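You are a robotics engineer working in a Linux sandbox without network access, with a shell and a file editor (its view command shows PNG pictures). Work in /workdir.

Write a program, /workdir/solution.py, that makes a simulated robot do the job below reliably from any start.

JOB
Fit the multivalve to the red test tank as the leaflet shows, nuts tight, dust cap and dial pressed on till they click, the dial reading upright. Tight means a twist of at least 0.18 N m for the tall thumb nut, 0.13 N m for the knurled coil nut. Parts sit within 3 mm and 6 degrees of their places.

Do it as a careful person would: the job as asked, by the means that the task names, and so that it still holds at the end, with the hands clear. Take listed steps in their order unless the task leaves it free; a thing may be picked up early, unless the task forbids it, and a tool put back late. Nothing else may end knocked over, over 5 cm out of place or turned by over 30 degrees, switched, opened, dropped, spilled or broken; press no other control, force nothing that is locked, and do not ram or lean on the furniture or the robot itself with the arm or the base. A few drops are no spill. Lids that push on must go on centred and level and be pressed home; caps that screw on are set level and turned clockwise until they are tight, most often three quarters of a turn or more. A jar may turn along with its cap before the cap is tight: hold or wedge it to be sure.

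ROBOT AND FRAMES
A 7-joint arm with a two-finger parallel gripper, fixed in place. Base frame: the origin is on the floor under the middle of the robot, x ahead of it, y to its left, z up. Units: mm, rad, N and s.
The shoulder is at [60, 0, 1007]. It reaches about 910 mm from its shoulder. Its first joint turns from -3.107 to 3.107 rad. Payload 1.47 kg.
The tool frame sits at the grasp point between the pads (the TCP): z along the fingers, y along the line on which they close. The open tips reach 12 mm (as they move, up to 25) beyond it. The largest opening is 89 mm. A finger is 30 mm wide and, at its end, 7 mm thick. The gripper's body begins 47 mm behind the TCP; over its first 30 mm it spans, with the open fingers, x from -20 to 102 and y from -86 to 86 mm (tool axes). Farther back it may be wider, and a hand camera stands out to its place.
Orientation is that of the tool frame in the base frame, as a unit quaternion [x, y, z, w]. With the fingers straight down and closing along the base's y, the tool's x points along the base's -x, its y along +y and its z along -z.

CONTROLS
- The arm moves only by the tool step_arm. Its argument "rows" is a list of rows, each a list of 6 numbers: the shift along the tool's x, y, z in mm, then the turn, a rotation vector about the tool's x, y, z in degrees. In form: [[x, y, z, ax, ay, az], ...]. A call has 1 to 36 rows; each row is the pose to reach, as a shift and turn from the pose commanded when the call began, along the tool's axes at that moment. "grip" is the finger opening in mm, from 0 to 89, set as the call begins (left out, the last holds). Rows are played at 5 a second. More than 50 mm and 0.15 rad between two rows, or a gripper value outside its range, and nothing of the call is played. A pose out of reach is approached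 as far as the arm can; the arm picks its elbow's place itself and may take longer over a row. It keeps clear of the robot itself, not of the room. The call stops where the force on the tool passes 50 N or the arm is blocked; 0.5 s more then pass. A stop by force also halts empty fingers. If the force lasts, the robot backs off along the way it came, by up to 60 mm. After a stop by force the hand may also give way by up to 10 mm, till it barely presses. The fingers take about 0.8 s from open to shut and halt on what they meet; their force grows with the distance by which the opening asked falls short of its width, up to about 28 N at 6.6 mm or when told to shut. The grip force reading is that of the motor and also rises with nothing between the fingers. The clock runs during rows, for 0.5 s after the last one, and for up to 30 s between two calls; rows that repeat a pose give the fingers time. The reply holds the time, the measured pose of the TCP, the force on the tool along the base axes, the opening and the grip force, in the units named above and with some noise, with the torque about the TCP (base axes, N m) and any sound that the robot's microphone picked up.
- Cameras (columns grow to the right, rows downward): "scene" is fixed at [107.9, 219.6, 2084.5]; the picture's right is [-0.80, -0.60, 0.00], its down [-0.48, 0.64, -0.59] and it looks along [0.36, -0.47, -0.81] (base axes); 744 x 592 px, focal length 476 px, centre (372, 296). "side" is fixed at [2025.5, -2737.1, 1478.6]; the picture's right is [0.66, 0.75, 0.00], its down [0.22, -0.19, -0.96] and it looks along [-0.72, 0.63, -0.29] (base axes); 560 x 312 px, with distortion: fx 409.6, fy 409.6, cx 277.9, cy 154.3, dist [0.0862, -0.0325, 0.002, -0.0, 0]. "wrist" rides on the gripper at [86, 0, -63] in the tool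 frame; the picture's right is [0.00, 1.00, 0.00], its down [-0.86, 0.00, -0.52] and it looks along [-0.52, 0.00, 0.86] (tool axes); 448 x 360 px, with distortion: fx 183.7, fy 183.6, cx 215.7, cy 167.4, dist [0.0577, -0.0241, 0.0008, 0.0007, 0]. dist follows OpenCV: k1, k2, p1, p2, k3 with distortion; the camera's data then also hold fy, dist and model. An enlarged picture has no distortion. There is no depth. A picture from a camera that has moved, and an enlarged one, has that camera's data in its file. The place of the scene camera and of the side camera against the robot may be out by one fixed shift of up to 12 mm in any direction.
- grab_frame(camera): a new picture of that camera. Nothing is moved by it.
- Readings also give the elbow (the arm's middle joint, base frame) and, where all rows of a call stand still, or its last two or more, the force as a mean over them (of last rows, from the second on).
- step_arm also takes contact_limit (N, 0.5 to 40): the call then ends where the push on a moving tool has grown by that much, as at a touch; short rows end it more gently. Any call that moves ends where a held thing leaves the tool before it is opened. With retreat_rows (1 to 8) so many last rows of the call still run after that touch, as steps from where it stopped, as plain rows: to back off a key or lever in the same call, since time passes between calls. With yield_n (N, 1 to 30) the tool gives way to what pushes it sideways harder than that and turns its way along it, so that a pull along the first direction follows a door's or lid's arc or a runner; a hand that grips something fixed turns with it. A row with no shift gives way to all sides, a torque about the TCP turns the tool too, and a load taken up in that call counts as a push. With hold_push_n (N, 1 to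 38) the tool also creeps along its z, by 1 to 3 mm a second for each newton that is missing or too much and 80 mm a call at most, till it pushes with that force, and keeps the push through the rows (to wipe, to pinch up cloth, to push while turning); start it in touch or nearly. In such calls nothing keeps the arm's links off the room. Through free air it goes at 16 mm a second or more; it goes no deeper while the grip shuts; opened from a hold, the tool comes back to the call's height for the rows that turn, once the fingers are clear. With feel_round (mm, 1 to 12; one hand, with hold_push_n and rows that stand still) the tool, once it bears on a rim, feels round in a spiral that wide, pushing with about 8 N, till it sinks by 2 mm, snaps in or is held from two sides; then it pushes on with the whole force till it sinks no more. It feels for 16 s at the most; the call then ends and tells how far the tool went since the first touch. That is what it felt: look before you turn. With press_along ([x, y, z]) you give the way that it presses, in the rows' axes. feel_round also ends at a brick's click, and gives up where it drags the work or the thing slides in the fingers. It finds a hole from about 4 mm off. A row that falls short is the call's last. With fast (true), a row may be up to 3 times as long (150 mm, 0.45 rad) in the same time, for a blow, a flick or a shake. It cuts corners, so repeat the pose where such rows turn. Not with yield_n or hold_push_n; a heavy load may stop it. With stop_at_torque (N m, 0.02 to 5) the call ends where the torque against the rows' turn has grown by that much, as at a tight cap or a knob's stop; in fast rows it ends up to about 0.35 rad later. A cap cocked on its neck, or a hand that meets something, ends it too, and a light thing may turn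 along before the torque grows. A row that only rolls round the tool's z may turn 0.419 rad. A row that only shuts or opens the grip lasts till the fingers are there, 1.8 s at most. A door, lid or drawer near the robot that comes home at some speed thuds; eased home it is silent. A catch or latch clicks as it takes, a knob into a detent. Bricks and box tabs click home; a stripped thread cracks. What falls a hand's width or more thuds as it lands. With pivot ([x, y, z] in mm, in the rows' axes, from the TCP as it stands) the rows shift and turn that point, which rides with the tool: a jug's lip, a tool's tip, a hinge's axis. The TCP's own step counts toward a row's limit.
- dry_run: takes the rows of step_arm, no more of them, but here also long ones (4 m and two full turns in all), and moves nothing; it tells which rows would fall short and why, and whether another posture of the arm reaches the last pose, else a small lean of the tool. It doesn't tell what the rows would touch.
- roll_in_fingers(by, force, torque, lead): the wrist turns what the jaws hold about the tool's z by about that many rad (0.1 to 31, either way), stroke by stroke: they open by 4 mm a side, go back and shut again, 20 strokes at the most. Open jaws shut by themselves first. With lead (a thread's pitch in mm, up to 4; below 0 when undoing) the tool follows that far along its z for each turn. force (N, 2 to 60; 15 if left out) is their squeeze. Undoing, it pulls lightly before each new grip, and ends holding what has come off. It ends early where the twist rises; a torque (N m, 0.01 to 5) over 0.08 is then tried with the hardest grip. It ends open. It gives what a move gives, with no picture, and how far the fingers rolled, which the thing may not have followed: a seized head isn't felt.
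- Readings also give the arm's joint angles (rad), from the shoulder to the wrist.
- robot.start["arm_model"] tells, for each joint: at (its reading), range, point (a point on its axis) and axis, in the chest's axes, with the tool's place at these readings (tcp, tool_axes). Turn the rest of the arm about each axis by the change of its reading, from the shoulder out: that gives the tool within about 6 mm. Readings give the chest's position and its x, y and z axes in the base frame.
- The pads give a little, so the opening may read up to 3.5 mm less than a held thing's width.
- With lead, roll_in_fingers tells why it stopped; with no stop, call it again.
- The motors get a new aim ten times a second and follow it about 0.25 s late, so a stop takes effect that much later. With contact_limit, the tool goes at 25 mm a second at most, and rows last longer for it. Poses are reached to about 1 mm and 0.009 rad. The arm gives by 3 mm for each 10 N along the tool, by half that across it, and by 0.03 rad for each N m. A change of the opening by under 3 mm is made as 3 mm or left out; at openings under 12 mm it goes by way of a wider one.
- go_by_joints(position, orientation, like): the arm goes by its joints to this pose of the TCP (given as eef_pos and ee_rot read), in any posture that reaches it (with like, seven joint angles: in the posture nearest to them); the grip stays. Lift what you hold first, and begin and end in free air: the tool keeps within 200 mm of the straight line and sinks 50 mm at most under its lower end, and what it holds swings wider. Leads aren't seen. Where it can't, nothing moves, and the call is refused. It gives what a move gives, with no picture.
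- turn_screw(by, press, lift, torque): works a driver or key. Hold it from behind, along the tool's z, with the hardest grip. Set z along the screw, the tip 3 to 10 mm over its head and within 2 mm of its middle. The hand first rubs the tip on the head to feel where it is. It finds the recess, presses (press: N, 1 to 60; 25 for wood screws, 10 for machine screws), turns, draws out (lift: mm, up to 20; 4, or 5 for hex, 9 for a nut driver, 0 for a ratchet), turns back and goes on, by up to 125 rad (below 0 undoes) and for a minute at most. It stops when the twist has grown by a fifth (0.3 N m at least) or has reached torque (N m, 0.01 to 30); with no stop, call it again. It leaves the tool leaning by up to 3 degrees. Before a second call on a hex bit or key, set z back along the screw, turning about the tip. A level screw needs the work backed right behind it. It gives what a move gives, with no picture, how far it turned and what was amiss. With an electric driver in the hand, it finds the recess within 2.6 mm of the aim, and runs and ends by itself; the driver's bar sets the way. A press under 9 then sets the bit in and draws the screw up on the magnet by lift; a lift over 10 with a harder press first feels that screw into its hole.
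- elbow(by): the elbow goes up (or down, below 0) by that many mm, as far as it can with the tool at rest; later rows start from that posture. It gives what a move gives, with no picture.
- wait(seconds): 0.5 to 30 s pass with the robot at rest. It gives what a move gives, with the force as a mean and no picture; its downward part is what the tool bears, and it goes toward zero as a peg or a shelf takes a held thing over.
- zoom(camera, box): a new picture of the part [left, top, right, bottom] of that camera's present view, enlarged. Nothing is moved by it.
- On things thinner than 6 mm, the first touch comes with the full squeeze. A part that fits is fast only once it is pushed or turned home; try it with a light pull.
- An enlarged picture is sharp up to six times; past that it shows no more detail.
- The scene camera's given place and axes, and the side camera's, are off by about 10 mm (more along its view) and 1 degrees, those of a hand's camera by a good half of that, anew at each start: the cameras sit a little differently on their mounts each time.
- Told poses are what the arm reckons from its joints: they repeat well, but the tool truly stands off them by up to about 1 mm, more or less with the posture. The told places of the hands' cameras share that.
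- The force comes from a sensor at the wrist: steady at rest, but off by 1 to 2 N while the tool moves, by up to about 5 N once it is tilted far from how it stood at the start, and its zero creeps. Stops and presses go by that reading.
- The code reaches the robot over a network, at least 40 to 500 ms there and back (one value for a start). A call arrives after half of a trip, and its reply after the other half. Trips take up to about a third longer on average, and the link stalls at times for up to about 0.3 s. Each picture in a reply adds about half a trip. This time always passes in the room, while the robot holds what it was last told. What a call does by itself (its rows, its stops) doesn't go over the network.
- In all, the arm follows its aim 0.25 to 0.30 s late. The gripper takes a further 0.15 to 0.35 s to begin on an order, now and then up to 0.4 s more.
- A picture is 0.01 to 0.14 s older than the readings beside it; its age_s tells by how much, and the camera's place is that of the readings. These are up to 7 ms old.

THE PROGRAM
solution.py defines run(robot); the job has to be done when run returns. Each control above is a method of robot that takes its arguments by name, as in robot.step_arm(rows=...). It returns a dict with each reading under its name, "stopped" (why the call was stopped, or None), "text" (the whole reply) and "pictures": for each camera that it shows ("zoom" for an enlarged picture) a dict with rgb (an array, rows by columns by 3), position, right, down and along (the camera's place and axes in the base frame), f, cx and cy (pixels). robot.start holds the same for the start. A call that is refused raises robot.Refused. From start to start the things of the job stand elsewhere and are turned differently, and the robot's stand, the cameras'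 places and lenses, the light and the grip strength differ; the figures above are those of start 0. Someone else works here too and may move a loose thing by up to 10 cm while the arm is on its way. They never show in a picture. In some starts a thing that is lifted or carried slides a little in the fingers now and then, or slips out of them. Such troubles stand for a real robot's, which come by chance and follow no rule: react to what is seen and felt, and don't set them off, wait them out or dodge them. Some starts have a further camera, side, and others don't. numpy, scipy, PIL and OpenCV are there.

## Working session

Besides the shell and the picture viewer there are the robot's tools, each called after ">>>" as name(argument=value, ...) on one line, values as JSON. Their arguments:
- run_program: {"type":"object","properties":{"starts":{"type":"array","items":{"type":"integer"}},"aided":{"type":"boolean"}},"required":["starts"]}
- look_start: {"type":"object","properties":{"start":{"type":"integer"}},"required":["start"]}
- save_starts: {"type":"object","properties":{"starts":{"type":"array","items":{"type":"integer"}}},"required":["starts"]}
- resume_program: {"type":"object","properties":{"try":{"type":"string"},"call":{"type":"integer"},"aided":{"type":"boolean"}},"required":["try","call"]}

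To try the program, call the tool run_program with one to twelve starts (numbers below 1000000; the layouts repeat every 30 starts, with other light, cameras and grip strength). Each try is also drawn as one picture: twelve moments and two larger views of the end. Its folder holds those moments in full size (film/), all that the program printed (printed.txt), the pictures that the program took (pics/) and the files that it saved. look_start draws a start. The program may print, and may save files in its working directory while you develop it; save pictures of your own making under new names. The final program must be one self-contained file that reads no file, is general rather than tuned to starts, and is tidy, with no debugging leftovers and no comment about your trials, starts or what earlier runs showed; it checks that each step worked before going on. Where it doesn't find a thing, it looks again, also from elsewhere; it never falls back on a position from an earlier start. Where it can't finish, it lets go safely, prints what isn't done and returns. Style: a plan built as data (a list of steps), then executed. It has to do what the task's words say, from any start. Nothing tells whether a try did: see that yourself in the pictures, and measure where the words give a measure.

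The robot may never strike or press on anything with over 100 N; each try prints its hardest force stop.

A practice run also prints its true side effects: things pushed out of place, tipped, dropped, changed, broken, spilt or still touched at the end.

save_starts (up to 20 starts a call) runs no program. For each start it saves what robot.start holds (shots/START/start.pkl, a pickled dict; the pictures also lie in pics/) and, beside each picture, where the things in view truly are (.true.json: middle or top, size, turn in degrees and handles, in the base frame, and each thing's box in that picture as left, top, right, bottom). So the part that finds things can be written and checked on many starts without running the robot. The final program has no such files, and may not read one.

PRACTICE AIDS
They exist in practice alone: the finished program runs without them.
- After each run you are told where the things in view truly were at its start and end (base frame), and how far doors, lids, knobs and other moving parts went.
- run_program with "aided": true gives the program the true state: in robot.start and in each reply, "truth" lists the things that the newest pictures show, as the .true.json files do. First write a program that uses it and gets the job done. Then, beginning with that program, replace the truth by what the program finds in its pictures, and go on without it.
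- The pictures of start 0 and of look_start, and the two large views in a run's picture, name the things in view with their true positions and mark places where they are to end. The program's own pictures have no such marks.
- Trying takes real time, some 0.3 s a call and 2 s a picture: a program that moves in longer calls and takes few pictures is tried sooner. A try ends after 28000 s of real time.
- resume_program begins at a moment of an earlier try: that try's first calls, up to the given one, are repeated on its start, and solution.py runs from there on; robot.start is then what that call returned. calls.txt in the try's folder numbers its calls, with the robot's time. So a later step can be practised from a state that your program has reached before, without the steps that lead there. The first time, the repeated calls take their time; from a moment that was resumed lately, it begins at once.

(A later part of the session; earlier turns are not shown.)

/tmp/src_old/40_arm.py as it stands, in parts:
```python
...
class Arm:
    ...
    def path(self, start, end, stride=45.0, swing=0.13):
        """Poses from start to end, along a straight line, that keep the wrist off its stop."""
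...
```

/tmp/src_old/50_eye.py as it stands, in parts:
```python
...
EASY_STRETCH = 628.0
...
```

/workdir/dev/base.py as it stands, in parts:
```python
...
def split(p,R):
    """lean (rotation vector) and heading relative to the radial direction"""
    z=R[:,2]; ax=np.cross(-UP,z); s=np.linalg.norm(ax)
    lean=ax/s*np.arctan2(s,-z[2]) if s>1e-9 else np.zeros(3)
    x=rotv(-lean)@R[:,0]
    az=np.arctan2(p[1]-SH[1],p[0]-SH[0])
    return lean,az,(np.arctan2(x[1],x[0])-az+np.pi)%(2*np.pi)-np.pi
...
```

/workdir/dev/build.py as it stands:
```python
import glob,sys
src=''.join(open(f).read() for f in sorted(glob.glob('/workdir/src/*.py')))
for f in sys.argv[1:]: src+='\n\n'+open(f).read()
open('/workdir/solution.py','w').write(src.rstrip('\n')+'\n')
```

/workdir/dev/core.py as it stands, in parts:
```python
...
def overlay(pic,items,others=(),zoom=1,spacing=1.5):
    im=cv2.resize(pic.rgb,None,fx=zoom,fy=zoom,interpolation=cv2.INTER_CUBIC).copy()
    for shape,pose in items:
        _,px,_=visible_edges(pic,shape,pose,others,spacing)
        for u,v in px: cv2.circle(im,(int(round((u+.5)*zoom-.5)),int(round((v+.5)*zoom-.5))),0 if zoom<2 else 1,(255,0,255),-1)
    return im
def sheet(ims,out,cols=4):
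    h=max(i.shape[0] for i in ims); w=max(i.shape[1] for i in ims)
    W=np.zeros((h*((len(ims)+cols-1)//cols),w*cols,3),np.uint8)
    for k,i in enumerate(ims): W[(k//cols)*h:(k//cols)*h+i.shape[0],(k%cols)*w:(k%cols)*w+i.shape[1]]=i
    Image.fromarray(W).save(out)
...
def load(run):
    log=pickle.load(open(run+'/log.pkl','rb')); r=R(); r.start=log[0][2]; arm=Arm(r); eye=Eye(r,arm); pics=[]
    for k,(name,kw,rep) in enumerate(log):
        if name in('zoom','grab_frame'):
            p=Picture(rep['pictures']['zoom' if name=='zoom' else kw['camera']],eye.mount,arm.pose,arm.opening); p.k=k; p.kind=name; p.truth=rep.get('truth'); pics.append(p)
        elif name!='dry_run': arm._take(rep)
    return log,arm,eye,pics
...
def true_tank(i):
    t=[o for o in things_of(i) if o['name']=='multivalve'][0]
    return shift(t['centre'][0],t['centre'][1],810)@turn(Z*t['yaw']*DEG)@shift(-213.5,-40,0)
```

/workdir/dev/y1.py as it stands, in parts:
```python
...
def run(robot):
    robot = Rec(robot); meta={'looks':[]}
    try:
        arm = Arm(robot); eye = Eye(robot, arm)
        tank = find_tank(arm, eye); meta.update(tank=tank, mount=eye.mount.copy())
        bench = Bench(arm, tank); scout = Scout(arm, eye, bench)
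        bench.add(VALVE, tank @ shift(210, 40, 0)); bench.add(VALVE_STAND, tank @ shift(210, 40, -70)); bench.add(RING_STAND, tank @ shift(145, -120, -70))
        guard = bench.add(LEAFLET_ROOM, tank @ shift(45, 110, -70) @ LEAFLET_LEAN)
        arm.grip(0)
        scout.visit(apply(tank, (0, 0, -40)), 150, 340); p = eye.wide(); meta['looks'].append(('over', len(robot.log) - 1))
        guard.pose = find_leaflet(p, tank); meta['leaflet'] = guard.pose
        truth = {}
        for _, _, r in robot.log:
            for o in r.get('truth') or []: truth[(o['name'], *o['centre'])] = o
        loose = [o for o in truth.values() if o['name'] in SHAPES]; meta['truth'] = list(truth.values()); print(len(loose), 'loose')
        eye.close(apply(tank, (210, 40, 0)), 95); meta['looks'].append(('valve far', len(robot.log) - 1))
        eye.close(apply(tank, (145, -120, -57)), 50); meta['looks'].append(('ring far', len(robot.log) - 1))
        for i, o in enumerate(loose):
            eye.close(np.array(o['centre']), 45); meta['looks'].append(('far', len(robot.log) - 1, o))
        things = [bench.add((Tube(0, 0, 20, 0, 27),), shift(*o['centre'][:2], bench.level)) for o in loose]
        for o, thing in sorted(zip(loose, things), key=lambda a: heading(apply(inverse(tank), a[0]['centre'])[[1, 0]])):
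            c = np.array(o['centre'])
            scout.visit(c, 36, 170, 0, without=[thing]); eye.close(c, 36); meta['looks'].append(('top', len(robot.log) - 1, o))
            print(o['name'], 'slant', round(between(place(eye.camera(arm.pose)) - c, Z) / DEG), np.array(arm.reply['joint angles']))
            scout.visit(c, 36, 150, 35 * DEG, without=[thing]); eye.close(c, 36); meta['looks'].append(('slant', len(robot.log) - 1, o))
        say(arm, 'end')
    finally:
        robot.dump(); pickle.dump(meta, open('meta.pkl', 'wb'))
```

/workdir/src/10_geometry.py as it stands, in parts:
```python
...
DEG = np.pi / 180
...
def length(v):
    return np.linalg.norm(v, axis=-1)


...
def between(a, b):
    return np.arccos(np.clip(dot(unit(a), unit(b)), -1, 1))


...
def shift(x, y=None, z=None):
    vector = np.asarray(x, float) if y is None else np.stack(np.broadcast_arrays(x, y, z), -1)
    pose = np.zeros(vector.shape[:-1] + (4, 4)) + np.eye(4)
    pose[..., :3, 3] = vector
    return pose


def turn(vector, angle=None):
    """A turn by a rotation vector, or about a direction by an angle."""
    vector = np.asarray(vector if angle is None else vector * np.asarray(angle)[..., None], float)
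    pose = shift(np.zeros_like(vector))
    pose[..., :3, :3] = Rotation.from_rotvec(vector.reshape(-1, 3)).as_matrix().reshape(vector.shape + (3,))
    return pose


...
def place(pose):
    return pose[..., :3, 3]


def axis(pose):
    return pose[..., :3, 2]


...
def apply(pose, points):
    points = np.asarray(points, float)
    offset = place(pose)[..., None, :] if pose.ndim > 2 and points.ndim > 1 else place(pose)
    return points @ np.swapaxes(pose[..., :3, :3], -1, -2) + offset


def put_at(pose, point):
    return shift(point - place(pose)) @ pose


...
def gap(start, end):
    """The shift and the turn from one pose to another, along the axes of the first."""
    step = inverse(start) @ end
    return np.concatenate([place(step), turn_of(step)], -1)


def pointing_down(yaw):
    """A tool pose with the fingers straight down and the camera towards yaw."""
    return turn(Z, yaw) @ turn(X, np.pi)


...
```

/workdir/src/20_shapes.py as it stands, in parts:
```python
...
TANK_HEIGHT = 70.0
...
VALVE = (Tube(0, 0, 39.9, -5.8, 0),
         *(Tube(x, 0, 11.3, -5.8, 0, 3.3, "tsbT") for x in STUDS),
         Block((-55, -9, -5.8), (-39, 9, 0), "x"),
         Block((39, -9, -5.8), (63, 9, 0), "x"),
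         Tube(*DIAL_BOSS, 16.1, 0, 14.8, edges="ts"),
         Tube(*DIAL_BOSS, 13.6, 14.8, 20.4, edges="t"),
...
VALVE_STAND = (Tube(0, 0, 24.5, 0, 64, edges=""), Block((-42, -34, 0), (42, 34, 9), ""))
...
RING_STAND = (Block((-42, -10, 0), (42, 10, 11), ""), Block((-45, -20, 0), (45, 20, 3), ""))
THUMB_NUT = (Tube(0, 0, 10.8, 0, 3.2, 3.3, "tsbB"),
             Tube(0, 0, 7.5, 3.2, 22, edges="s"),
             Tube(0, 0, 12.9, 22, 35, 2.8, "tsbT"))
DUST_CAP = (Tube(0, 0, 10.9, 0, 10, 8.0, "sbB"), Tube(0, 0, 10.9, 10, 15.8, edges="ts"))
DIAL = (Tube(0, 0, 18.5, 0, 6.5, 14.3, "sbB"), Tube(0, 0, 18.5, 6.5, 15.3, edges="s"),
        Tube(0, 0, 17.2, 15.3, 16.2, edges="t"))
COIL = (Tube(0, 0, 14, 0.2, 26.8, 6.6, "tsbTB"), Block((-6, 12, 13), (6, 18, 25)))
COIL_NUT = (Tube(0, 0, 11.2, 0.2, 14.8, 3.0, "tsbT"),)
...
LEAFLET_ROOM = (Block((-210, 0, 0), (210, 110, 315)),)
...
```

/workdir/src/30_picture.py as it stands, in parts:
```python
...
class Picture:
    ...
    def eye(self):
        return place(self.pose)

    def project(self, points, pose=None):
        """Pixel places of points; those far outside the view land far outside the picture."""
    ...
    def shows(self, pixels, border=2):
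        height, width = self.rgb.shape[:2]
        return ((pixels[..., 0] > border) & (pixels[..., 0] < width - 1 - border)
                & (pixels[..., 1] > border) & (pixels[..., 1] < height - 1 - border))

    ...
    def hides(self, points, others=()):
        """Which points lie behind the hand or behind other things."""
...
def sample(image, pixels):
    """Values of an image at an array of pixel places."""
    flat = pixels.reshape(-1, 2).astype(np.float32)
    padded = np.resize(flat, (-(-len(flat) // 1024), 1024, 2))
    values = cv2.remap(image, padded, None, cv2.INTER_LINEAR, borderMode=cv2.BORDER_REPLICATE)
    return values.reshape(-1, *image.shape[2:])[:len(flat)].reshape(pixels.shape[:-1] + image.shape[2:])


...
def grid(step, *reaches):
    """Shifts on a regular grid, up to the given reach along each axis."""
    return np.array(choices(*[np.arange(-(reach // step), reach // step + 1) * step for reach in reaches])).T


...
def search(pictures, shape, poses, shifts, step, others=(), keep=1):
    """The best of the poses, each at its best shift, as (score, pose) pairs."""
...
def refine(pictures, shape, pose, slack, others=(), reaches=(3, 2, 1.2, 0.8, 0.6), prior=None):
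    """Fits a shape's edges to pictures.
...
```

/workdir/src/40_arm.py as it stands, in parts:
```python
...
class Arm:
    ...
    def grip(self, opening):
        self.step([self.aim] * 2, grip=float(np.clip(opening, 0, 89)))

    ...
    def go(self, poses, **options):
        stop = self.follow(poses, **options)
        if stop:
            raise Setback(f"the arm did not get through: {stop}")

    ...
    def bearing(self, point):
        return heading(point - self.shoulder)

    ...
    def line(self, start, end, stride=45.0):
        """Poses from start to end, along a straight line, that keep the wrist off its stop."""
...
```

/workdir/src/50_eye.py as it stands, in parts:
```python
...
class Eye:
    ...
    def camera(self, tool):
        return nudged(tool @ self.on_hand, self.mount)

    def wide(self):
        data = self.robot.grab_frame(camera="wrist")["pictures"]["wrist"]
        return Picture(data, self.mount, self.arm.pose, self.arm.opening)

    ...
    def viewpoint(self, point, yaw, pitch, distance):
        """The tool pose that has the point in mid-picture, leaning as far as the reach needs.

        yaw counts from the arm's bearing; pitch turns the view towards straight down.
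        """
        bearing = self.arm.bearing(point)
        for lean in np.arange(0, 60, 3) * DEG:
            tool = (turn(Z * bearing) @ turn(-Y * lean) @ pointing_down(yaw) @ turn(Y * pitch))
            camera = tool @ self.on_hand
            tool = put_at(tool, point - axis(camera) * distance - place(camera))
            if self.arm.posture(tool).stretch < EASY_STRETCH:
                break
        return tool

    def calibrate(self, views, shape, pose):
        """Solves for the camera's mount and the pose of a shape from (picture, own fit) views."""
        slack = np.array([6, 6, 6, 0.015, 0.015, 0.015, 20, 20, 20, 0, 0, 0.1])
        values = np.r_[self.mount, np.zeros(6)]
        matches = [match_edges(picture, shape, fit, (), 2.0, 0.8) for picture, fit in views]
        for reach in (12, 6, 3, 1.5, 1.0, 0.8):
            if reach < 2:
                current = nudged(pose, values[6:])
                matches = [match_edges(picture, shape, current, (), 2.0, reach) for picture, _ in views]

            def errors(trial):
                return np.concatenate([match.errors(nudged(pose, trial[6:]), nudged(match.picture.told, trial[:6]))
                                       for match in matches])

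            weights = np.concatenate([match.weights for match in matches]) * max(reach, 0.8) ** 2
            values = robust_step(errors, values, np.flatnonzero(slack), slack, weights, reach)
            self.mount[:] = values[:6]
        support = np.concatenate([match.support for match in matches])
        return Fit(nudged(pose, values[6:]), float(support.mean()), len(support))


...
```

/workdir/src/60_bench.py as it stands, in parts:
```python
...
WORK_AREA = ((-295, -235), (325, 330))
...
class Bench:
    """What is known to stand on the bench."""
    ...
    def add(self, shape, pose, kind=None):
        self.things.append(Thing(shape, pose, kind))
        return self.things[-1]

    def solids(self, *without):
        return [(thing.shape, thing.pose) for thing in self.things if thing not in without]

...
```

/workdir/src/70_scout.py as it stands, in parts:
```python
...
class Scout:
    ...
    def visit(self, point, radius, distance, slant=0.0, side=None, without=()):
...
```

View /tmp/a.png

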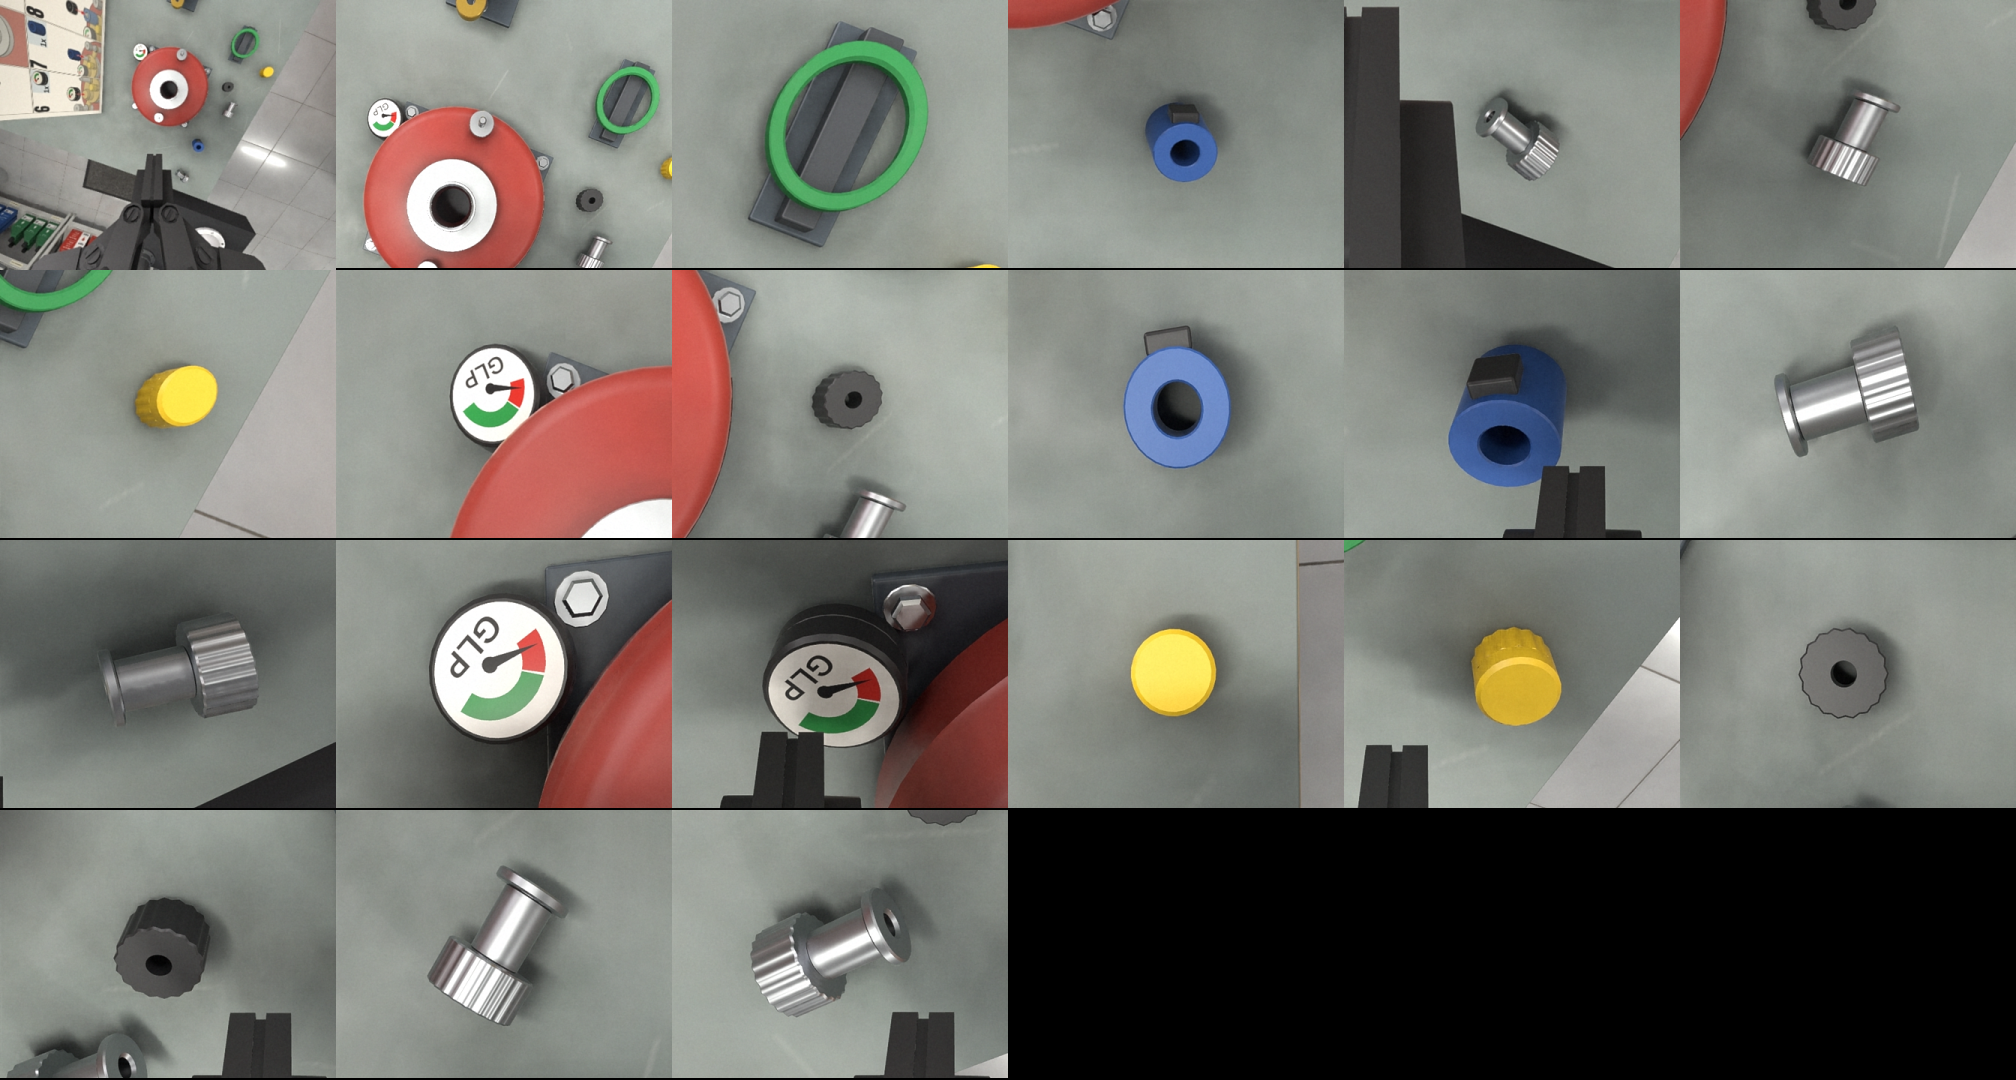

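```bash
cd /workdir && python3 - <<'E'
p='dev/y1.py'; s=open(p).read()
s=s.replace("scout.visit(apply(tank, (0, 0, -40)), 150, 340); p = eye.wide()","arm.go(arm.line(arm.aim, eye.viewpoint(apply(tank, (0, -20, -70)), 0, 26 * DEG, 420))); p = eye.wide()")
s=s.replace("""            print(o['name'], 'slant', round(between(place(eye.camera(arm.pose)) - c, Z) / DEG), np.array(arm.reply['joint angles']))\n""","")
s=s.replace("        arm.grip(0)\n","        arm.grip(44)\n")
open(p,'w').write(s)
E
python3 dev/build.py dev/rec.py dev/y1.py
```

```text
(no output)
```

>>> run_program(starts=[1,3,4,5,7,8,10,14,17,18], aided=true)

```text
start 1: the program ran to its end; ended at 90 s after 59 calls; force stops 0; side effects: none; picture: runs/027_start1/film.png
truly, at the start (base frame, mm): seal ring middle [677.0, -79.0, 753.0], turned -36.0 degrees; multivalve middle [837.0, -17.0, 799.0], turned -45.0 degrees; valve coil middle [570.0, 202.0, 754.0], turned -118.0 degrees; tall thumb nut middle [603.0, 264.0, 753.0], turned -180.0 degrees; tall thumb nut middle [571.0, -66.0, 753.0], turned 98.0 degrees; dust cap middle [785.0, -73.0, 748.0], turned 60.0 degrees; level dial middle [513.0, 48.0, 748.0], turned 108.0 degrees; knurled coil nut middle [760.0, -173.0, 747.0], turned 81.0 degrees
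truly, at the end (base frame, mm): seal ring middle [677.0, -79.0, 753.0], turned -36.0 degrees; multivalve middle [837.0, -17.0, 799.0], turned -45.0 degrees; valve coil middle [570.0, 202.0, 754.0], turned -118.0 degrees; tall thumb nut middle [603.0, 264.0, 753.0], turned -180.0 degrees; tall thumb nut middle [571.0, -66.0, 753.0], turned 98.0 degrees; level dial middle [513.0, 48.0, 748.0], turned 108.0 degrees; knurled coil nut middle [760.0, -173.0, 747.0], turned 81.0 degrees
6 loose
end t 89.7 p [571.0, -77.8, 812.1] F [-0.2  0.1  0.3] T [-0.02, -0.03, 0.0] w 44.4 0.0

start 3: the program ran to its end; ended at 77 s after 59 calls; force stops 0; side effects: none; picture: runs/027_start3/film.png
truly, at the start (base frame, mm): seal ring middle [675.0, -152.0, 753.0], turned -45.0 degrees; multivalve middle [837.0, -88.0, 799.0], turned -45.0 degrees; valve coil middle [670.0, 249.0, 754.0], turned 45.0 degrees; tall thumb nut middle [443.0, 142.0, 753.0], turned 20.0 degrees; tall thumb nut middle [452.0, 53.0, 753.0], turned -34.0 degrees; dust cap middle [605.0, 153.0, 748.0], turned 131.0 degrees; level dial middle [779.0, -173.0, 748.0], turned -137.0 degrees; knurled coil nut middle [516.0, 89.0, 747.0], turned 22.0 degrees
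truly, at the end (base frame, mm): seal ring middle [675.0, -152.0, 753.0], turned -45.0 degrees; multivalve middle [837.0, -88.0, 799.0], turned -45.0 degrees; valve coil middle [670.0, 249.0, 754.0], turned 45.0 degrees; tall thumb nut middle [521.0, 166.0, 752.0], turned 83.0 degrees; tall thumb nut middle [452.0, 53.0, 753.0], turned -34.0 degrees; dust cap middle [605.0, 153.0, 748.0], turned 131.0 degrees; level dial middle [779.0, -173.0, 748.0], turned -137.0 degrees; multivalve leaflet middle [937.0, 162.0, 873.0], turned -39.0 degrees; guide tube middle [1093.0, -208.0, 764.0], turned -28.0 degrees; guide tube middle [1142.0, -159.0, 764.0], turned 6.0 degrees
6 loose
end t 76.7 p [706.2, -130.9, 806.9] F [-0.2  0.   0. ] T [0.0, -0.03, 0.0] w 44.5 0.0

start 4: the program crashed; ended at 25 s after 10 calls; force stops 0; side effects: none; picture: runs/027_start4/film.png
truly, at the start (base frame, mm): seal ring middle [635.0, -46.0, 753.0], turned -46.0 degrees; multivalve middle [802.0, 19.0, 799.0], turned -45.0 degrees; valve coil middle [458.0, 159.0, 754.0], turned 13.0 degrees; tall thumb nut middle [527.0, 277.0, 753.0], turned 89.0 degrees; tall thumb nut middle [621.0, 342.0, 753.0], turned -141.0 degrees; dust cap middle [586.0, 308.0, 748.0], turned -178.0 degrees; level dial middle [707.0, 231.0, 748.0], turned -45.0 degrees; knurled coil nut middle [494.0, 227.0, 747.0], turned 142.0 degrees
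truly, at the end (base frame, mm): seal ring middle [635.0, -46.0, 753.0], turned -46.0 degrees; multivalve middle [802.0, 19.0, 799.0], turned -45.0 degrees; valve coil middle [458.0, 159.0, 754.0], turned 13.0 degrees; tall thumb nut middle [527.0, 277.0, 753.0], turned 89.0 degrees; tall thumb nut middle [621.0, 342.0, 753.0], turned -141.0 degrees; dust cap middle [586.0, 308.0, 748.0], turned -178.0 degrees; level dial middle [707.0, 231.0, 748.0], turned -45.0 degrees; knurled coil nut middle [494.0, 227.0, 747.0], turned 142.0 degrees; multivalve leaflet middle [869.0, 324.0, 873.0], turned -51.0 degrees
   !! 10 step_arm ['out of reach, approached as far as the arm can: row 20 (row 20: joint 6 at its end (1 is at the shoulder); short by 4.0 mm and 0.087 rad)']
Traceback (most recent call last):
  File "solution.py", line 1099, in run
    tank = find_tank(arm, eye); meta.update(tank=tank, mount=eye.mount.copy())
  File "solution.py", line 871, in find_tank
    arm.go(arm.line(arm.aim, eye.viewpoint(place(pose), yaw * DEG, pitch * DEG, 230)))
    ~~~~~~^^^^^^^^^^^^^^^^^^^^^^^^^^^^^^^^^^^^^^^^^^^^^^^^^^^^^^^^^^^^^^^^^^^^^^^^^^^^
  File "solution.py", line 686, in go
    raise Setback(f"the arm did not get through: {stop}")
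<run_path>.Setback: the arm did not get through: it fell short

start 5: the program ran to its end; ended at 79 s after 58 calls; force stops 0; side effects: none; picture: runs/027_start5/film.png
truly, at the start (base frame, mm): seal ring middle [677.0, 23.0, 753.0], turned -4.0 degrees; multivalve middle [754.0, 180.0, 799.0], turned 0.0 degrees; valve coil middle [574.0, 287.0, 754.0], turned -11.0 degrees; tall thumb nut middle [389.0, 243.0, 753.0], turned -124.0 degrees; tall thumb nut middle [600.0, -27.0, 753.0], turned -109.0 degrees; dust cap middle [764.0, -3.0, 748.0], turned -132.0 degrees; level dial middle [462.0, 9.0, 748.0], turned 16.0 degrees; knurled coil nut middle [410.0, 76.0, 747.0], turned 1.0 degrees; multivalve leaflet middle [550.0, 448.0, 873.0], turned -2.0 degrees
truly, at the end (base frame, mm): seal ring middle [677.0, 23.0, 753.0], turned -4.0 degrees; multivalve middle [754.0, 180.0, 799.0], turned 0.0 degrees; valve coil middle [574.0, 287.0, 754.0], turned -11.0 degrees; tall thumb nut middle [389.0, 243.0, 753.0], turned -124.0 degrees; tall thumb nut middle [600.0, -27.0, 753.0], turned -109.0 degrees; dust cap middle [764.0, -3.0, 748.0], turned -132.0 degrees; level dial middle [462.0, 9.0, 748.0], turned 16.0 degrees; knurled coil nut middle [410.0, 76.0, 747.0], turned 1.0 degrees
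6 loose
end t 78.3 p [601.5, -45.5, 812.4] F [-0.5 -0.2  0.1] T [0.02, -0.08, 0.0] w 44.0 0.0

start 7: the program ran to its end; ended at 77 s after 58 calls; force stops 0; side effects: none; picture: runs/027_start7/film.png
truly, at the start (base frame, mm): seal ring middle [585.0, 370.0, 753.0], turned 0.0 degrees; multivalve middle [654.0, 530.0, 799.0], turned 0.0 degrees; valve coil middle [541.0, 538.0, 754.0], turned -171.0 degrees; tall thumb nut middle [447.0, 591.0, 753.0], turned -1.0 degrees; tall thumb nut middle [305.0, 419.0, 753.0], turned -22.0 degrees; dust cap middle [243.0, 356.0, 748.0], turned -147.0 degrees; level dial middle [300.0, 488.0, 748.0], turned 7.0 degrees; knurled coil nut middle [252.0, 458.0, 747.0], turned 91.0 degrees
truly, at the end (base frame, mm): seal ring middle [585.0, 370.0, 753.0], turned 0.0 degrees; multivalve middle [654.0, 530.0, 799.0], turned 0.0 degrees; valve coil middle [541.0, 538.0, 754.0], turned -171.0 degrees; tall thumb nut middle [447.0, 591.0, 753.0], turned -1.0 degrees; tall thumb nut middle [305.0, 419.0, 753.0], turned -22.0 degrees; dust cap middle [243.0, 356.0, 748.0], turned -147.0 degrees; level dial middle [300.0, 488.0, 748.0], turned 7.0 degrees; knurled coil nut middle [252.0, 458.0, 747.0], turned 91.0 degrees; multivalve leaflet middle [547.0, 786.0, 873.0], turned 5.0 degrees
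6 loose
end t 76.9 p [464.3, 534.0, 856.2] F [-0.2 -0.2  0. ] T [0.03, -0.04, 0.0] w 44.3 0.0

start 8: the program ran to its end; ended at 80 s after 59 calls; force stops 0; side effects: none; picture: runs/027_start8/film.png
truly, at the start (base frame, mm): seal ring middle [746.0, -152.0, 753.0], turned -45.0 degrees; multivalve middle [908.0, -88.0, 799.0], turned -45.0 degrees; valve coil middle [592.0, 186.0, 754.0], turned 26.0 degrees; tall thumb nut middle [602.0, 103.0, 753.0], turned 138.0 degrees; tall thumb nut middle [679.0, -173.0, 753.0], turned 42.0 degrees; dust cap middle [586.0, -55.0, 748.0], turned 163.0 degrees; level dial middle [657.0, 233.0, 748.0], turned -78.0 degrees; knurled coil nut middle [811.0, -123.0, 747.0], turned -10.0 degrees
truly, at the end (base frame, mm): seal ring middle [746.0, -152.0, 753.0], turned -45.0 degrees; multivalve middle [908.0, -88.0, 799.0], turned -45.0 degrees; valve coil middle [592.0, 186.0, 754.0], turned 26.0 degrees; tall thumb nut middle [602.0, 103.0, 753.0], turned 138.0 degrees; tall thumb nut middle [679.0, -173.0, 753.0], turned 42.0 degrees; dust cap middle [586.0, -55.0, 748.0], turned 163.0 degrees; level dial middle [657.0, 233.0, 748.0], turned -78.0 degrees; knurled coil nut middle [811.0, -123.0, 747.0], turned -10.0 degrees
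6 loose
end t 79.8 p [679.2, -172.3, 812.6] F [ 0.1 -0.1  0. ] T [0.0, 0.01, 0.01] w 44.4 0.1

start 10: the program ran to its end; ended at 76 s after 58 calls; force stops 0; side effects: none; picture: runs/027_start10/film.png
truly, at the start (base frame, mm): seal ring middle [425.0, 162.0, 753.0], turned -44.0 degrees; multivalve middle [590.0, 231.0, 799.0], turned -45.0 degrees; valve coil middle [228.0, 362.0, 754.0], turned -168.0 degrees; tall thumb nut middle [250.0, 435.0, 753.0], turned 175.0 degrees; tall thumb nut middle [549.0, 410.0, 753.0], turned -56.0 degrees; dust cap middle [369.0, 213.0, 748.0], turned -80.0 degrees; level dial middle [172.0, 420.0, 748.0], turned 39.0 degrees; knurled coil nut middle [349.0, 481.0, 747.0], turned 105.0 degrees; multivalve leaflet middle [623.0, 543.0, 873.0], turned -41.0 degrees
truly, at the end (base frame, mm): seal ring middle [425.0, 162.0, 753.0], turned -44.0 degrees; multivalve middle [590.0, 231.0, 799.0], turned -45.0 degrees; valve coil middle [228.0, 362.0, 754.0], turned -168.0 degrees; tall thumb nut middle [250.0, 435.0, 753.0], turned 175.0 degrees; tall thumb nut middle [549.0, 410.0, 753.0], turned -56.0 degrees; dust cap middle [369.0, 213.0, 748.0], turned -80.0 degrees; level dial middle [172.0, 420.0, 748.0], turned 39.0 degrees; knurled coil nut middle [349.0, 481.0, 747.0], turned 105.0 degrees; multivalve leaflet middle [623.0, 543.0, 873.0], turned -41.0 degrees
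6 loose
end t 75.8 p [352.8, 214.1, 807.2] F [0.  0.3 0.2] T [-0.05, 0.0, -0.01] w 44.4 0.0

start 14: the program crashed; ended at 25 s after 10 calls; force stops 0; side effects: none; picture: runs/027_start14/film.png
truly, at the start (base frame, mm): seal ring middle [370.0, 265.0, 753.0], turned -90.0 degrees; multivalve middle [530.0, 196.0, 799.0], turned -90.0 degrees; valve coil middle [444.0, 546.0, 754.0], turned -167.0 degrees; tall thumb nut middle [538.0, 549.0, 753.0], turned 148.0 degrees; tall thumb nut middle [361.0, 404.0, 753.0], turned -97.0 degrees; dust cap middle [541.0, 298.0, 748.0], turned 85.0 degrees; level dial middle [632.0, 360.0, 748.0], turned -173.0 degrees; knurled coil nut middle [402.0, 643.0, 747.0], turned -4.0 degrees; multivalve leaflet middle [788.0, 393.0, 873.0], turned -89.0 degrees
truly, at the end (base frame, mm): seal ring middle [370.0, 265.0, 753.0], turned -90.0 degrees; multivalve middle [530.0, 196.0, 799.0], turned -90.0 degrees; valve coil middle [444.0, 546.0, 754.0], turned -167.0 degrees; tall thumb nut middle [538.0, 549.0, 753.0], turned 148.0 degrees; tall thumb nut middle [361.0, 404.0, 753.0], turned -97.0 degrees; dust cap middle [541.0, 298.0, 748.0], turned 85.0 degrees; level dial middle [632.0, 360.0, 748.0], turned -173.0 degrees; knurled coil nut middle [402.0, 643.0, 747.0], turned -4.0 degrees; multivalve leaflet middle [788.0, 393.0, 873.0], turned -89.0 degrees
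   !! 10 step_arm ['out of reach, approached as far as the arm can: row 19 (row 19: joint 6 at its end (1 is at the shoulder); short by 5.0 mm and 0.07 rad)']
Traceback (most recent call last):
  File "solution.py", line 1099, in run
    tank = find_tank(arm, eye); meta.update(tank=tank, mount=eye.mount.copy())
  File "solution.py", line 871, in find_tank
    arm.go(arm.line(arm.aim, eye.viewpoint(place(pose), yaw * DEG, pitch * DEG, 230)))
    ~~~~~~^^^^^^^^^^^^^^^^^^^^^^^^^^^^^^^^^^^^^^^^^^^^^^^^^^^^^^^^^^^^^^^^^^^^^^^^^^^^
  File "solution.py", line 686, in go
    raise Setback(f"the arm did not get through: {stop}")
<run_path>.Setback: the arm did not get through: it fell short

start 17: the program ran to its end; ended at 83 s after 59 calls; force stops 0; side effects: none; picture: runs/027_start17/film.png
truly, at the start (base frame, mm): seal ring middle [674.0, -11.0, 753.0], turned -50.0 degrees; multivalve middle [837.0, 54.0, 799.0], turned -45.0 degrees; valve coil middle [479.0, 258.0, 754.0], turned 155.0 degrees; tall thumb nut middle [568.0, 282.0, 753.0], turned 170.0 degrees; tall thumb nut middle [400.0, 201.0, 753.0], turned 20.0 degrees; dust cap middle [589.0, 51.0, 748.0], turned -36.0 degrees; level dial middle [528.0, 74.0, 748.0], turned 52.0 degrees; knurled coil nut middle [676.0, 329.0, 747.0], turned 25.0 degrees
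truly, at the end (base frame, mm): seal ring middle [674.0, -11.0, 753.0], turned -50.0 degrees; multivalve middle [837.0, 54.0, 799.0], turned -45.0 degrees; valve coil middle [479.0, 258.0, 754.0], turned 155.0 degrees; tall thumb nut middle [568.0, 282.0, 753.0], turned 170.0 degrees; tall thumb nut middle [400.0, 201.0, 753.0], turned 20.0 degrees; dust cap middle [589.0, 51.0, 748.0], turned -36.0 degrees; level dial middle [528.0, 74.0, 748.0], turned 52.0 degrees; knurled coil nut middle [676.0, 329.0, 747.0], turned 25.0 degrees; multivalve leaflet middle [853.0, 417.0, 873.0], turned -56.0 degrees
6 loose
end t 82.6 p [594.6, 45.3, 807.3] F [0.3 0.  0. ] T [-0.01, 0.05, -0.01] w 44.5 0.0

start 18: the program ran to its end; ended at 92 s after 60 calls; force stops 0; side effects: none; picture: runs/027_start18/film.png
truly, at the start (base frame, mm): seal ring middle [712.0, -255.0, 753.0], turned -48.0 degrees; multivalve middle [873.0, -194.0, 799.0], turned -45.0 degrees; valve coil middle [516.0, -41.0, 754.0], turned -120.0 degrees; tall thumb nut middle [718.0, 102.0, 753.0], turned -50.0 degrees; tall thumb nut middle [622.0, -249.0, 753.0], turned -161.0 degrees; dust cap middle [476.0, 27.0, 748.0], turned 87.0 degrees; level dial middle [577.0, 91.0, 748.0], turned 10.0 degrees; knurled coil nut middle [797.0, 27.0, 747.0], turned 48.0 degrees
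truly, at the end (base frame, mm): seal ring middle [712.0, -255.0, 753.0], turned -48.0 degrees; multivalve middle [873.0, -194.0, 799.0], turned -45.0 degrees; valve coil middle [516.0, -41.0, 754.0], turned -120.0 degrees; tall thumb nut middle [718.0, 102.0, 753.0], turned -50.0 degrees; tall thumb nut middle [622.0, -249.0, 753.0], turned -161.0 degrees; dust cap middle [476.0, 27.0, 748.0], turned 87.0 degrees; level dial middle [577.0, 91.0, 748.0], turned 10.0 degrees
6 loose
end t 91.6 p [622.1, -235.3, 812.9] F [ 0.   0.  -0.1] T [-0.02, -0.01, 0.0] w 44.1 0.1
```

```bash
cd /workdir && python3 - <<'E'
p='src/50_eye.py'; s=open(p).read()
a=s.index('        bearing = self.arm.bearing(point)\n'); b=s.index('    def calibrate')
s=s[:a]+'''        leans = np.arange(-45, 60, 3) * DEG
        tools = turn(Z, self.arm.bearing(point)) @ turn(Y, -leans) @ pointing_down(yaw) @ turn(Y, pitch)
        cameras = tools @ self.on_hand
        tools = put_at(tools, point - axis(cameras) * distance - place(cameras))
        posture = self.arm.posture(tools)
        cost = np.abs(leans) + 0.05 * np.minimum(posture.strain, 100) + 2 * (posture.stretch > EASY_STRETCH)
        return tools[cost.argmin()]

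'''+s[b:]
open(p,'w').write(s)
E
cat >> dev/core.py <<'E'
NAME2SHAPE={'valve coil':COIL,'tall thumb nut':THUMB_NUT,'dust cap':DUST_CAP,'level dial':DIAL,'knurled coil nut':COIL_NUT}
def datasets():
    for run in sorted(glob.glob('/workdir/runs/02[67]_*')):
        m=pickle.load(open(run+'/meta.pkl','rb'))
        if len(m['looks'])<10: continue
        log,arm,eye,pics=load(run); eye.mount[:]=m['mount']
        yield run.split('start')[1],m,arm,eye,{p.k:p for p in pics}
def true_pose(o,level):
    if o['tilt']>45: return shift(*o['centre'][:2],level+12.6)@turn(Z,o['yaw']*DEG+np.pi)@turn(Y,np.pi/2)@shift(0,0,-17.5)
    return shift(*o['centre'][:2],level)@turn(Z,o['yaw']*DEG)@shift(0,-2*(o['name']=='valve coil'),0)
E
cat > /tmp/v.py <<'E'
import sys; sys.path.insert(0,'/workdir/dev')
from core import *
ims=[]
for s,m,arm,eye,P in datasets():
    level=place(m['tank'])[2]-70
    print(s,'tank err',gap(true_tank(int(s)),m['tank'])*[1,1,1,57,57,57])
    ls=[l for l in m['looks'] if l[0] in('top','slant') and l[2]['name']=='tall thumb nut']
    for a,b in (ls[:2],ls[2:]):
        pose=true_pose(a[2],level); pics=[P[a[1]],P[b[1]]]
        best=search(pics,THUMB_NUT,[shift(place(pose))@turn(Z,y*DEG)@shift(-place(pose))@pose for y in (-12,-8,-4,0,4,8,12)],grid(1,5,5,0),1)[0]
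        f=refine(pics,THUMB_NUT,best[1],(1,3,3,.1,.05,0),reaches=(1.5,1,.8,.6))
        print('   ',gap(pose,f.pose)*[1,1,1,57,57,57],round(f.quality,2),round(best[0],2))
        if s in('1','5','17'): ims+=[overlay(p,[(THUMB_NUT,f.pose)],zoom=2)[130:590,218:678] for p in pics]
sheet(ims,'/tmp/a.png',4)
E
python3 /tmp/v.py
```

```text
2 tank err [-0.36  0.79 -0.34  0.    0.    0.89]
    [-0.6   1.23  1.39 -0.08  0.11 -0.  ] 0.64 0.36
    [ 0.28  2.05 -0.9  -1.31 -0.12 -0.  ] 0.6 0.37
9 tank err [-0.71 -0.42  0.16  0.    0.    0.25]
    [-0.25  1.75  0.62 -0.98 -0.76  0.  ] 0.49 0.3
    [-0.12  0.6   0.71 -0.79 -1.12 -0.  ] 0.59 0.34
1 tank err [-0.55 -0.83  0.63  0.    0.    0.8 ]
    [-0.1  -0.88 -0.87  0.17  1.18  0.  ] 0.55 0.33
    [ 0.05 -1.29 -0.46  0.8   0.08 -0.  ] 0.57 0.36
10 tank err [-0.19  0.05 -0.83  0.    0.    0.79]
    [-0.71  0.07  0.11 -0.28  0.73  0.  ] 0.53 0.35
    [-0.05 -3.07  0.4  -1.09 -0.8  -0.  ] 0.42 0.31
17 tank err [-1.04  0.16 -0.4   0.    0.   -0.24]
    [-0.04 -0.39  1.3  -0.5  -0.84 -0.  ] 0.47 0.29
    [-0.36  0.55 -0.12  0.11  0.1   0.  ] 0.59 0.35
18 tank err [-2.18  0.69 -0.11  0.    0.    0.12]
    [ 0.67  0.61  0.98  0.63 -0.84 -0.  ] 0.57 0.33
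    [-0.03  0.52  0.08 -0.12  0.27  0.  ] 0.58 0.35
3 tank err [0.2  2.14 0.17 0.   0.   0.07]
    [-0.19 -1.47 -1.23 -0.32  0.11 -0.  ] 0.57 0.34
    [ 0.2  -0.26 -1.57 -0.68 -0.7   0.  ] 0.3 0.17
5 tank err [-0.73 -0.94 -0.02  0.    0.   -0.57]
    [-0.54  0.72 -0.06  0.93  0.53 -0.  ] 0.54 0.36
    [ 0.19  0.59 -1.05 -3.11  3.11 -0.11] 0.51 0.29
7 tank err [-0.02 -0.91 -0.52  0.    0.   -0.12]
    [-0.19  0.83 -1.    1.65  0.58 -0.  ] 0.59 0.32
    [-0.04  0.83 -1.38  0.01 -0.99 -0.  ] 0.66 0.36
8 tank err [-0.77 -0.24 -0.46  0.    0.   -0.17]
    [-0.83  0.1   0.04  0.72  0.11  0.  ] 0.66 0.37
    [ 0.08 -0.85  1.15 -0.12 -1.25 -0.  ] 0.56 0.33
```

View /tmp/a.png

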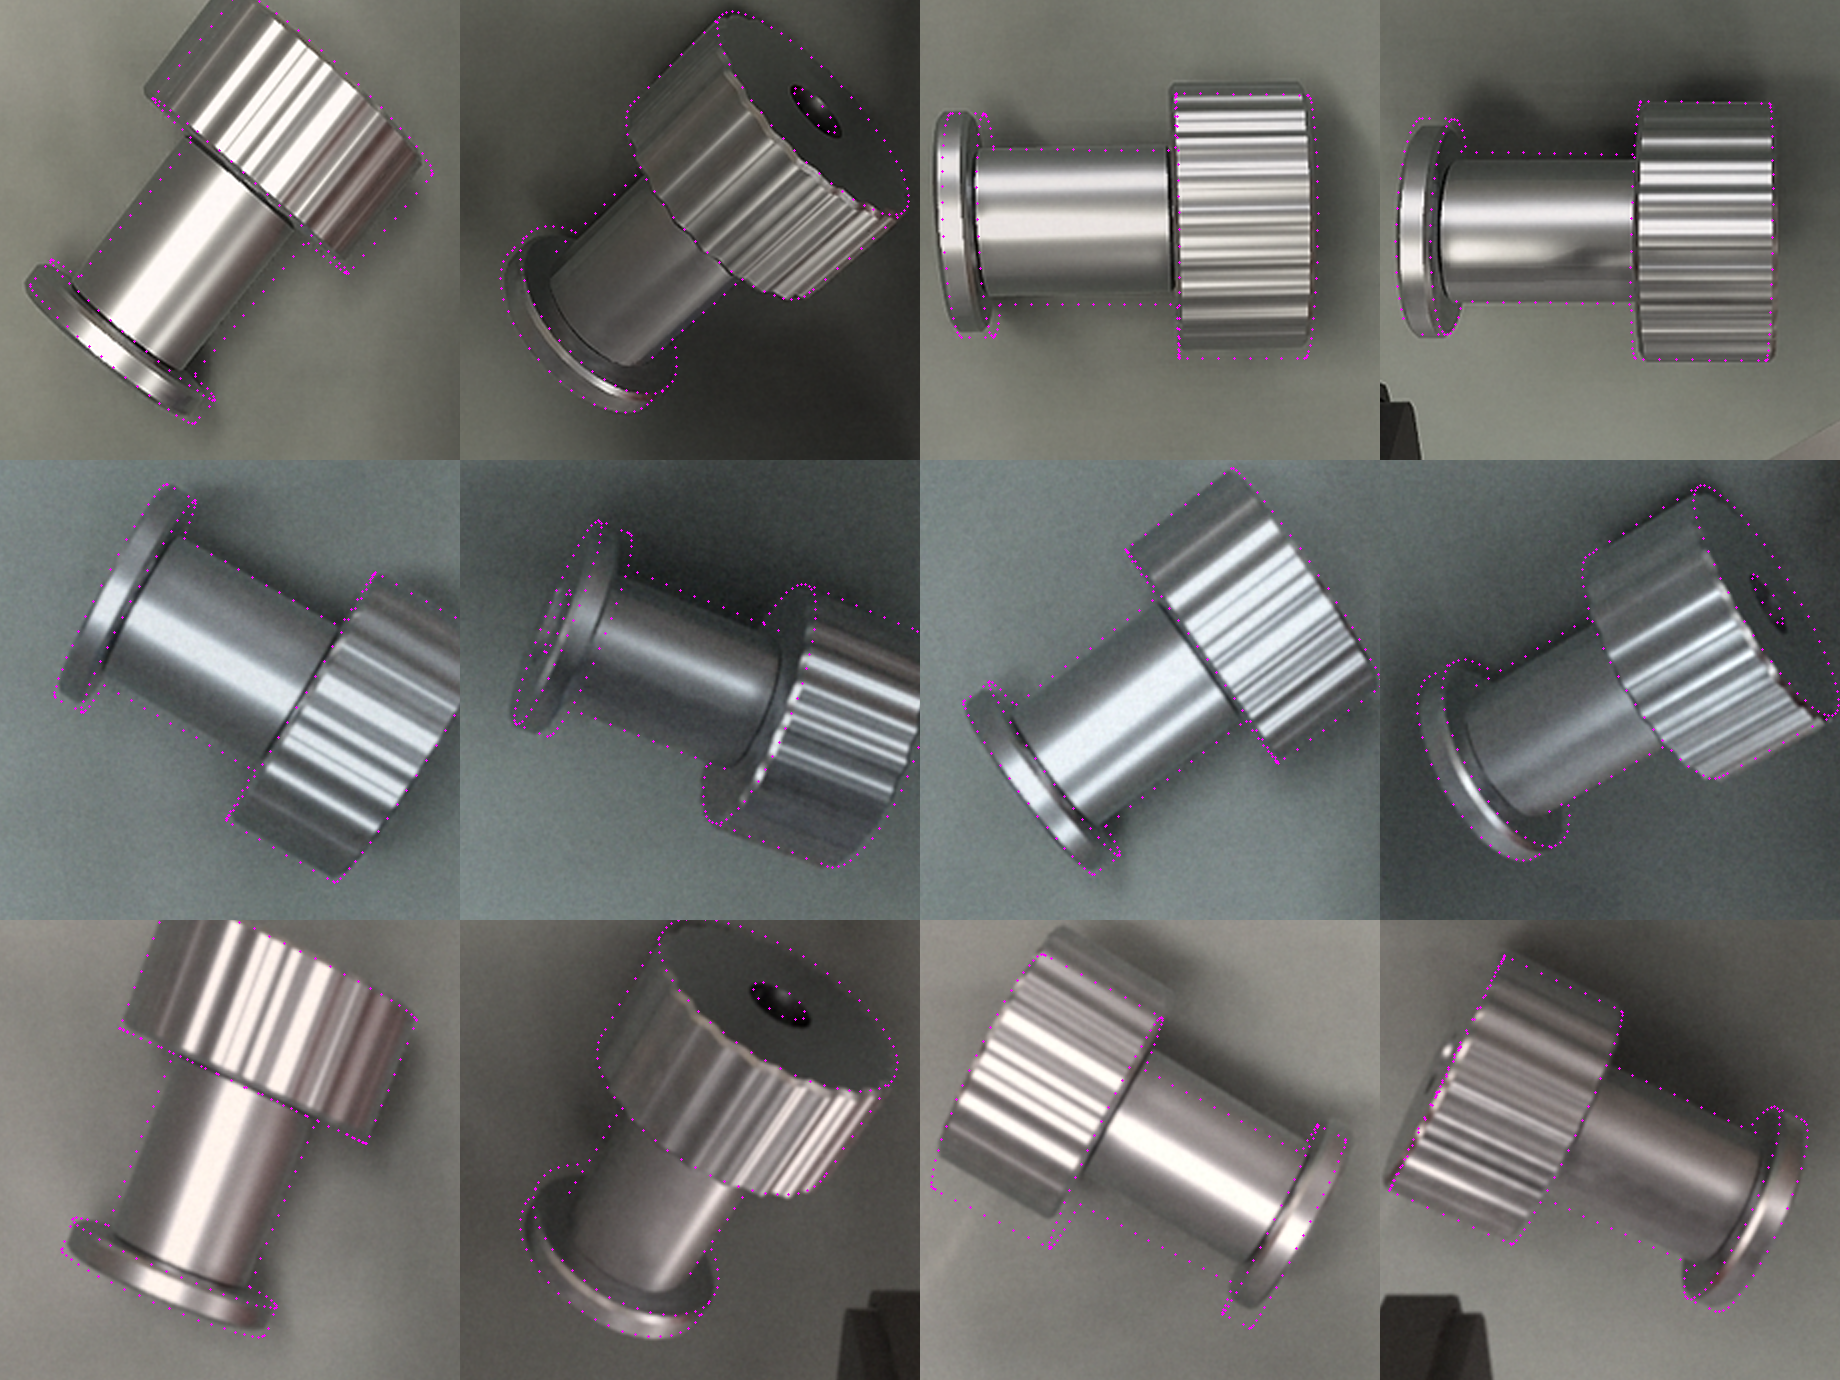

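```bash
cd /workdir && cat > /tmp/v.py <<'E'
import sys; sys.path.insert(0,'/workdir/dev')
from core import *
import time
def plan_view(picture, bench, height, step=2.0):
    (x0, y0), (x1, y1) = WORK_AREA
    y, x = np.mgrid[y1:y0:-step, x0:x1:step]
    points = apply(bench.tank, np.stack([x, y, np.full(x.shape, height - TANK_HEIGHT)], -1))
    pixels = picture.project(points)
    free = picture.shows(pixels, 4)
    free[free] = ~picture.hides(points[free], bench.solids())
    return points, sample(picture.rgb.astype(np.float32), pixels), free
ims=[]
for s,m,arm,eye,P in datasets():
    if s in ('9','10'): continue
    tank=m['tank']; bench=Bench(arm,tank)
    bench.add(VALVE, tank @ shift(210, 40, 0)); bench.add(VALVE_STAND, tank @ shift(210, 40, -70)); bench.add(RING_STAND, tank @ shift(145, -120, -70)); bench.add(LEAFLET_ROOM,m['leaflet'])
    p=P[m['looks'][0][1]]
    t=time.time(); pts,img,free=plan_view(p,bench,8)
    free=ndimage.binary_erosion(free,iterations=2)
    logs=np.log(img+8); med=np.median(logs[free],0)
    filled=np.where(free[...,None],logs,med)
    ground=cv2.medianBlur(np.clip((filled-med)*80+128,0,255).astype(np.uint8),35).astype(np.float32)
    d=filled-((ground-128)/80+med)
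    luma=d.mean(2); chroma=length(d-luma[...,None])
    mean=cv2.GaussianBlur(luma,(0,0),1.5); busy=np.sqrt(cv2.GaussianBlur((luma-mean)**2,(0,0),1.5))
    odd=np.clip(np.maximum(np.maximum(np.abs(luma)/0.5,chroma/0.3),busy/0.12),0,1)*free
    print(s,time.time()-t)
    ims+=[np.clip(img*(0.5+0.5*free[...,None]),0,255).astype(np.uint8),np.repeat((odd*255).astype(np.uint8)[...,None],3,2)]
ims=[cv2.resize(i,None,fx=1.4,fy=1.4) for i in ims]
sheet(ims,'/tmp/a.png',4)
E
python3 /tmp/v.py
```

```text
2 0.15018415451049805
1 0.1599595546722412
17 0.16382145881652832
18 0.1585400104522705
3 0.16121864318847656
5 0.16749143600463867
7 0.16161251068115234
8 0.159226655960083
```

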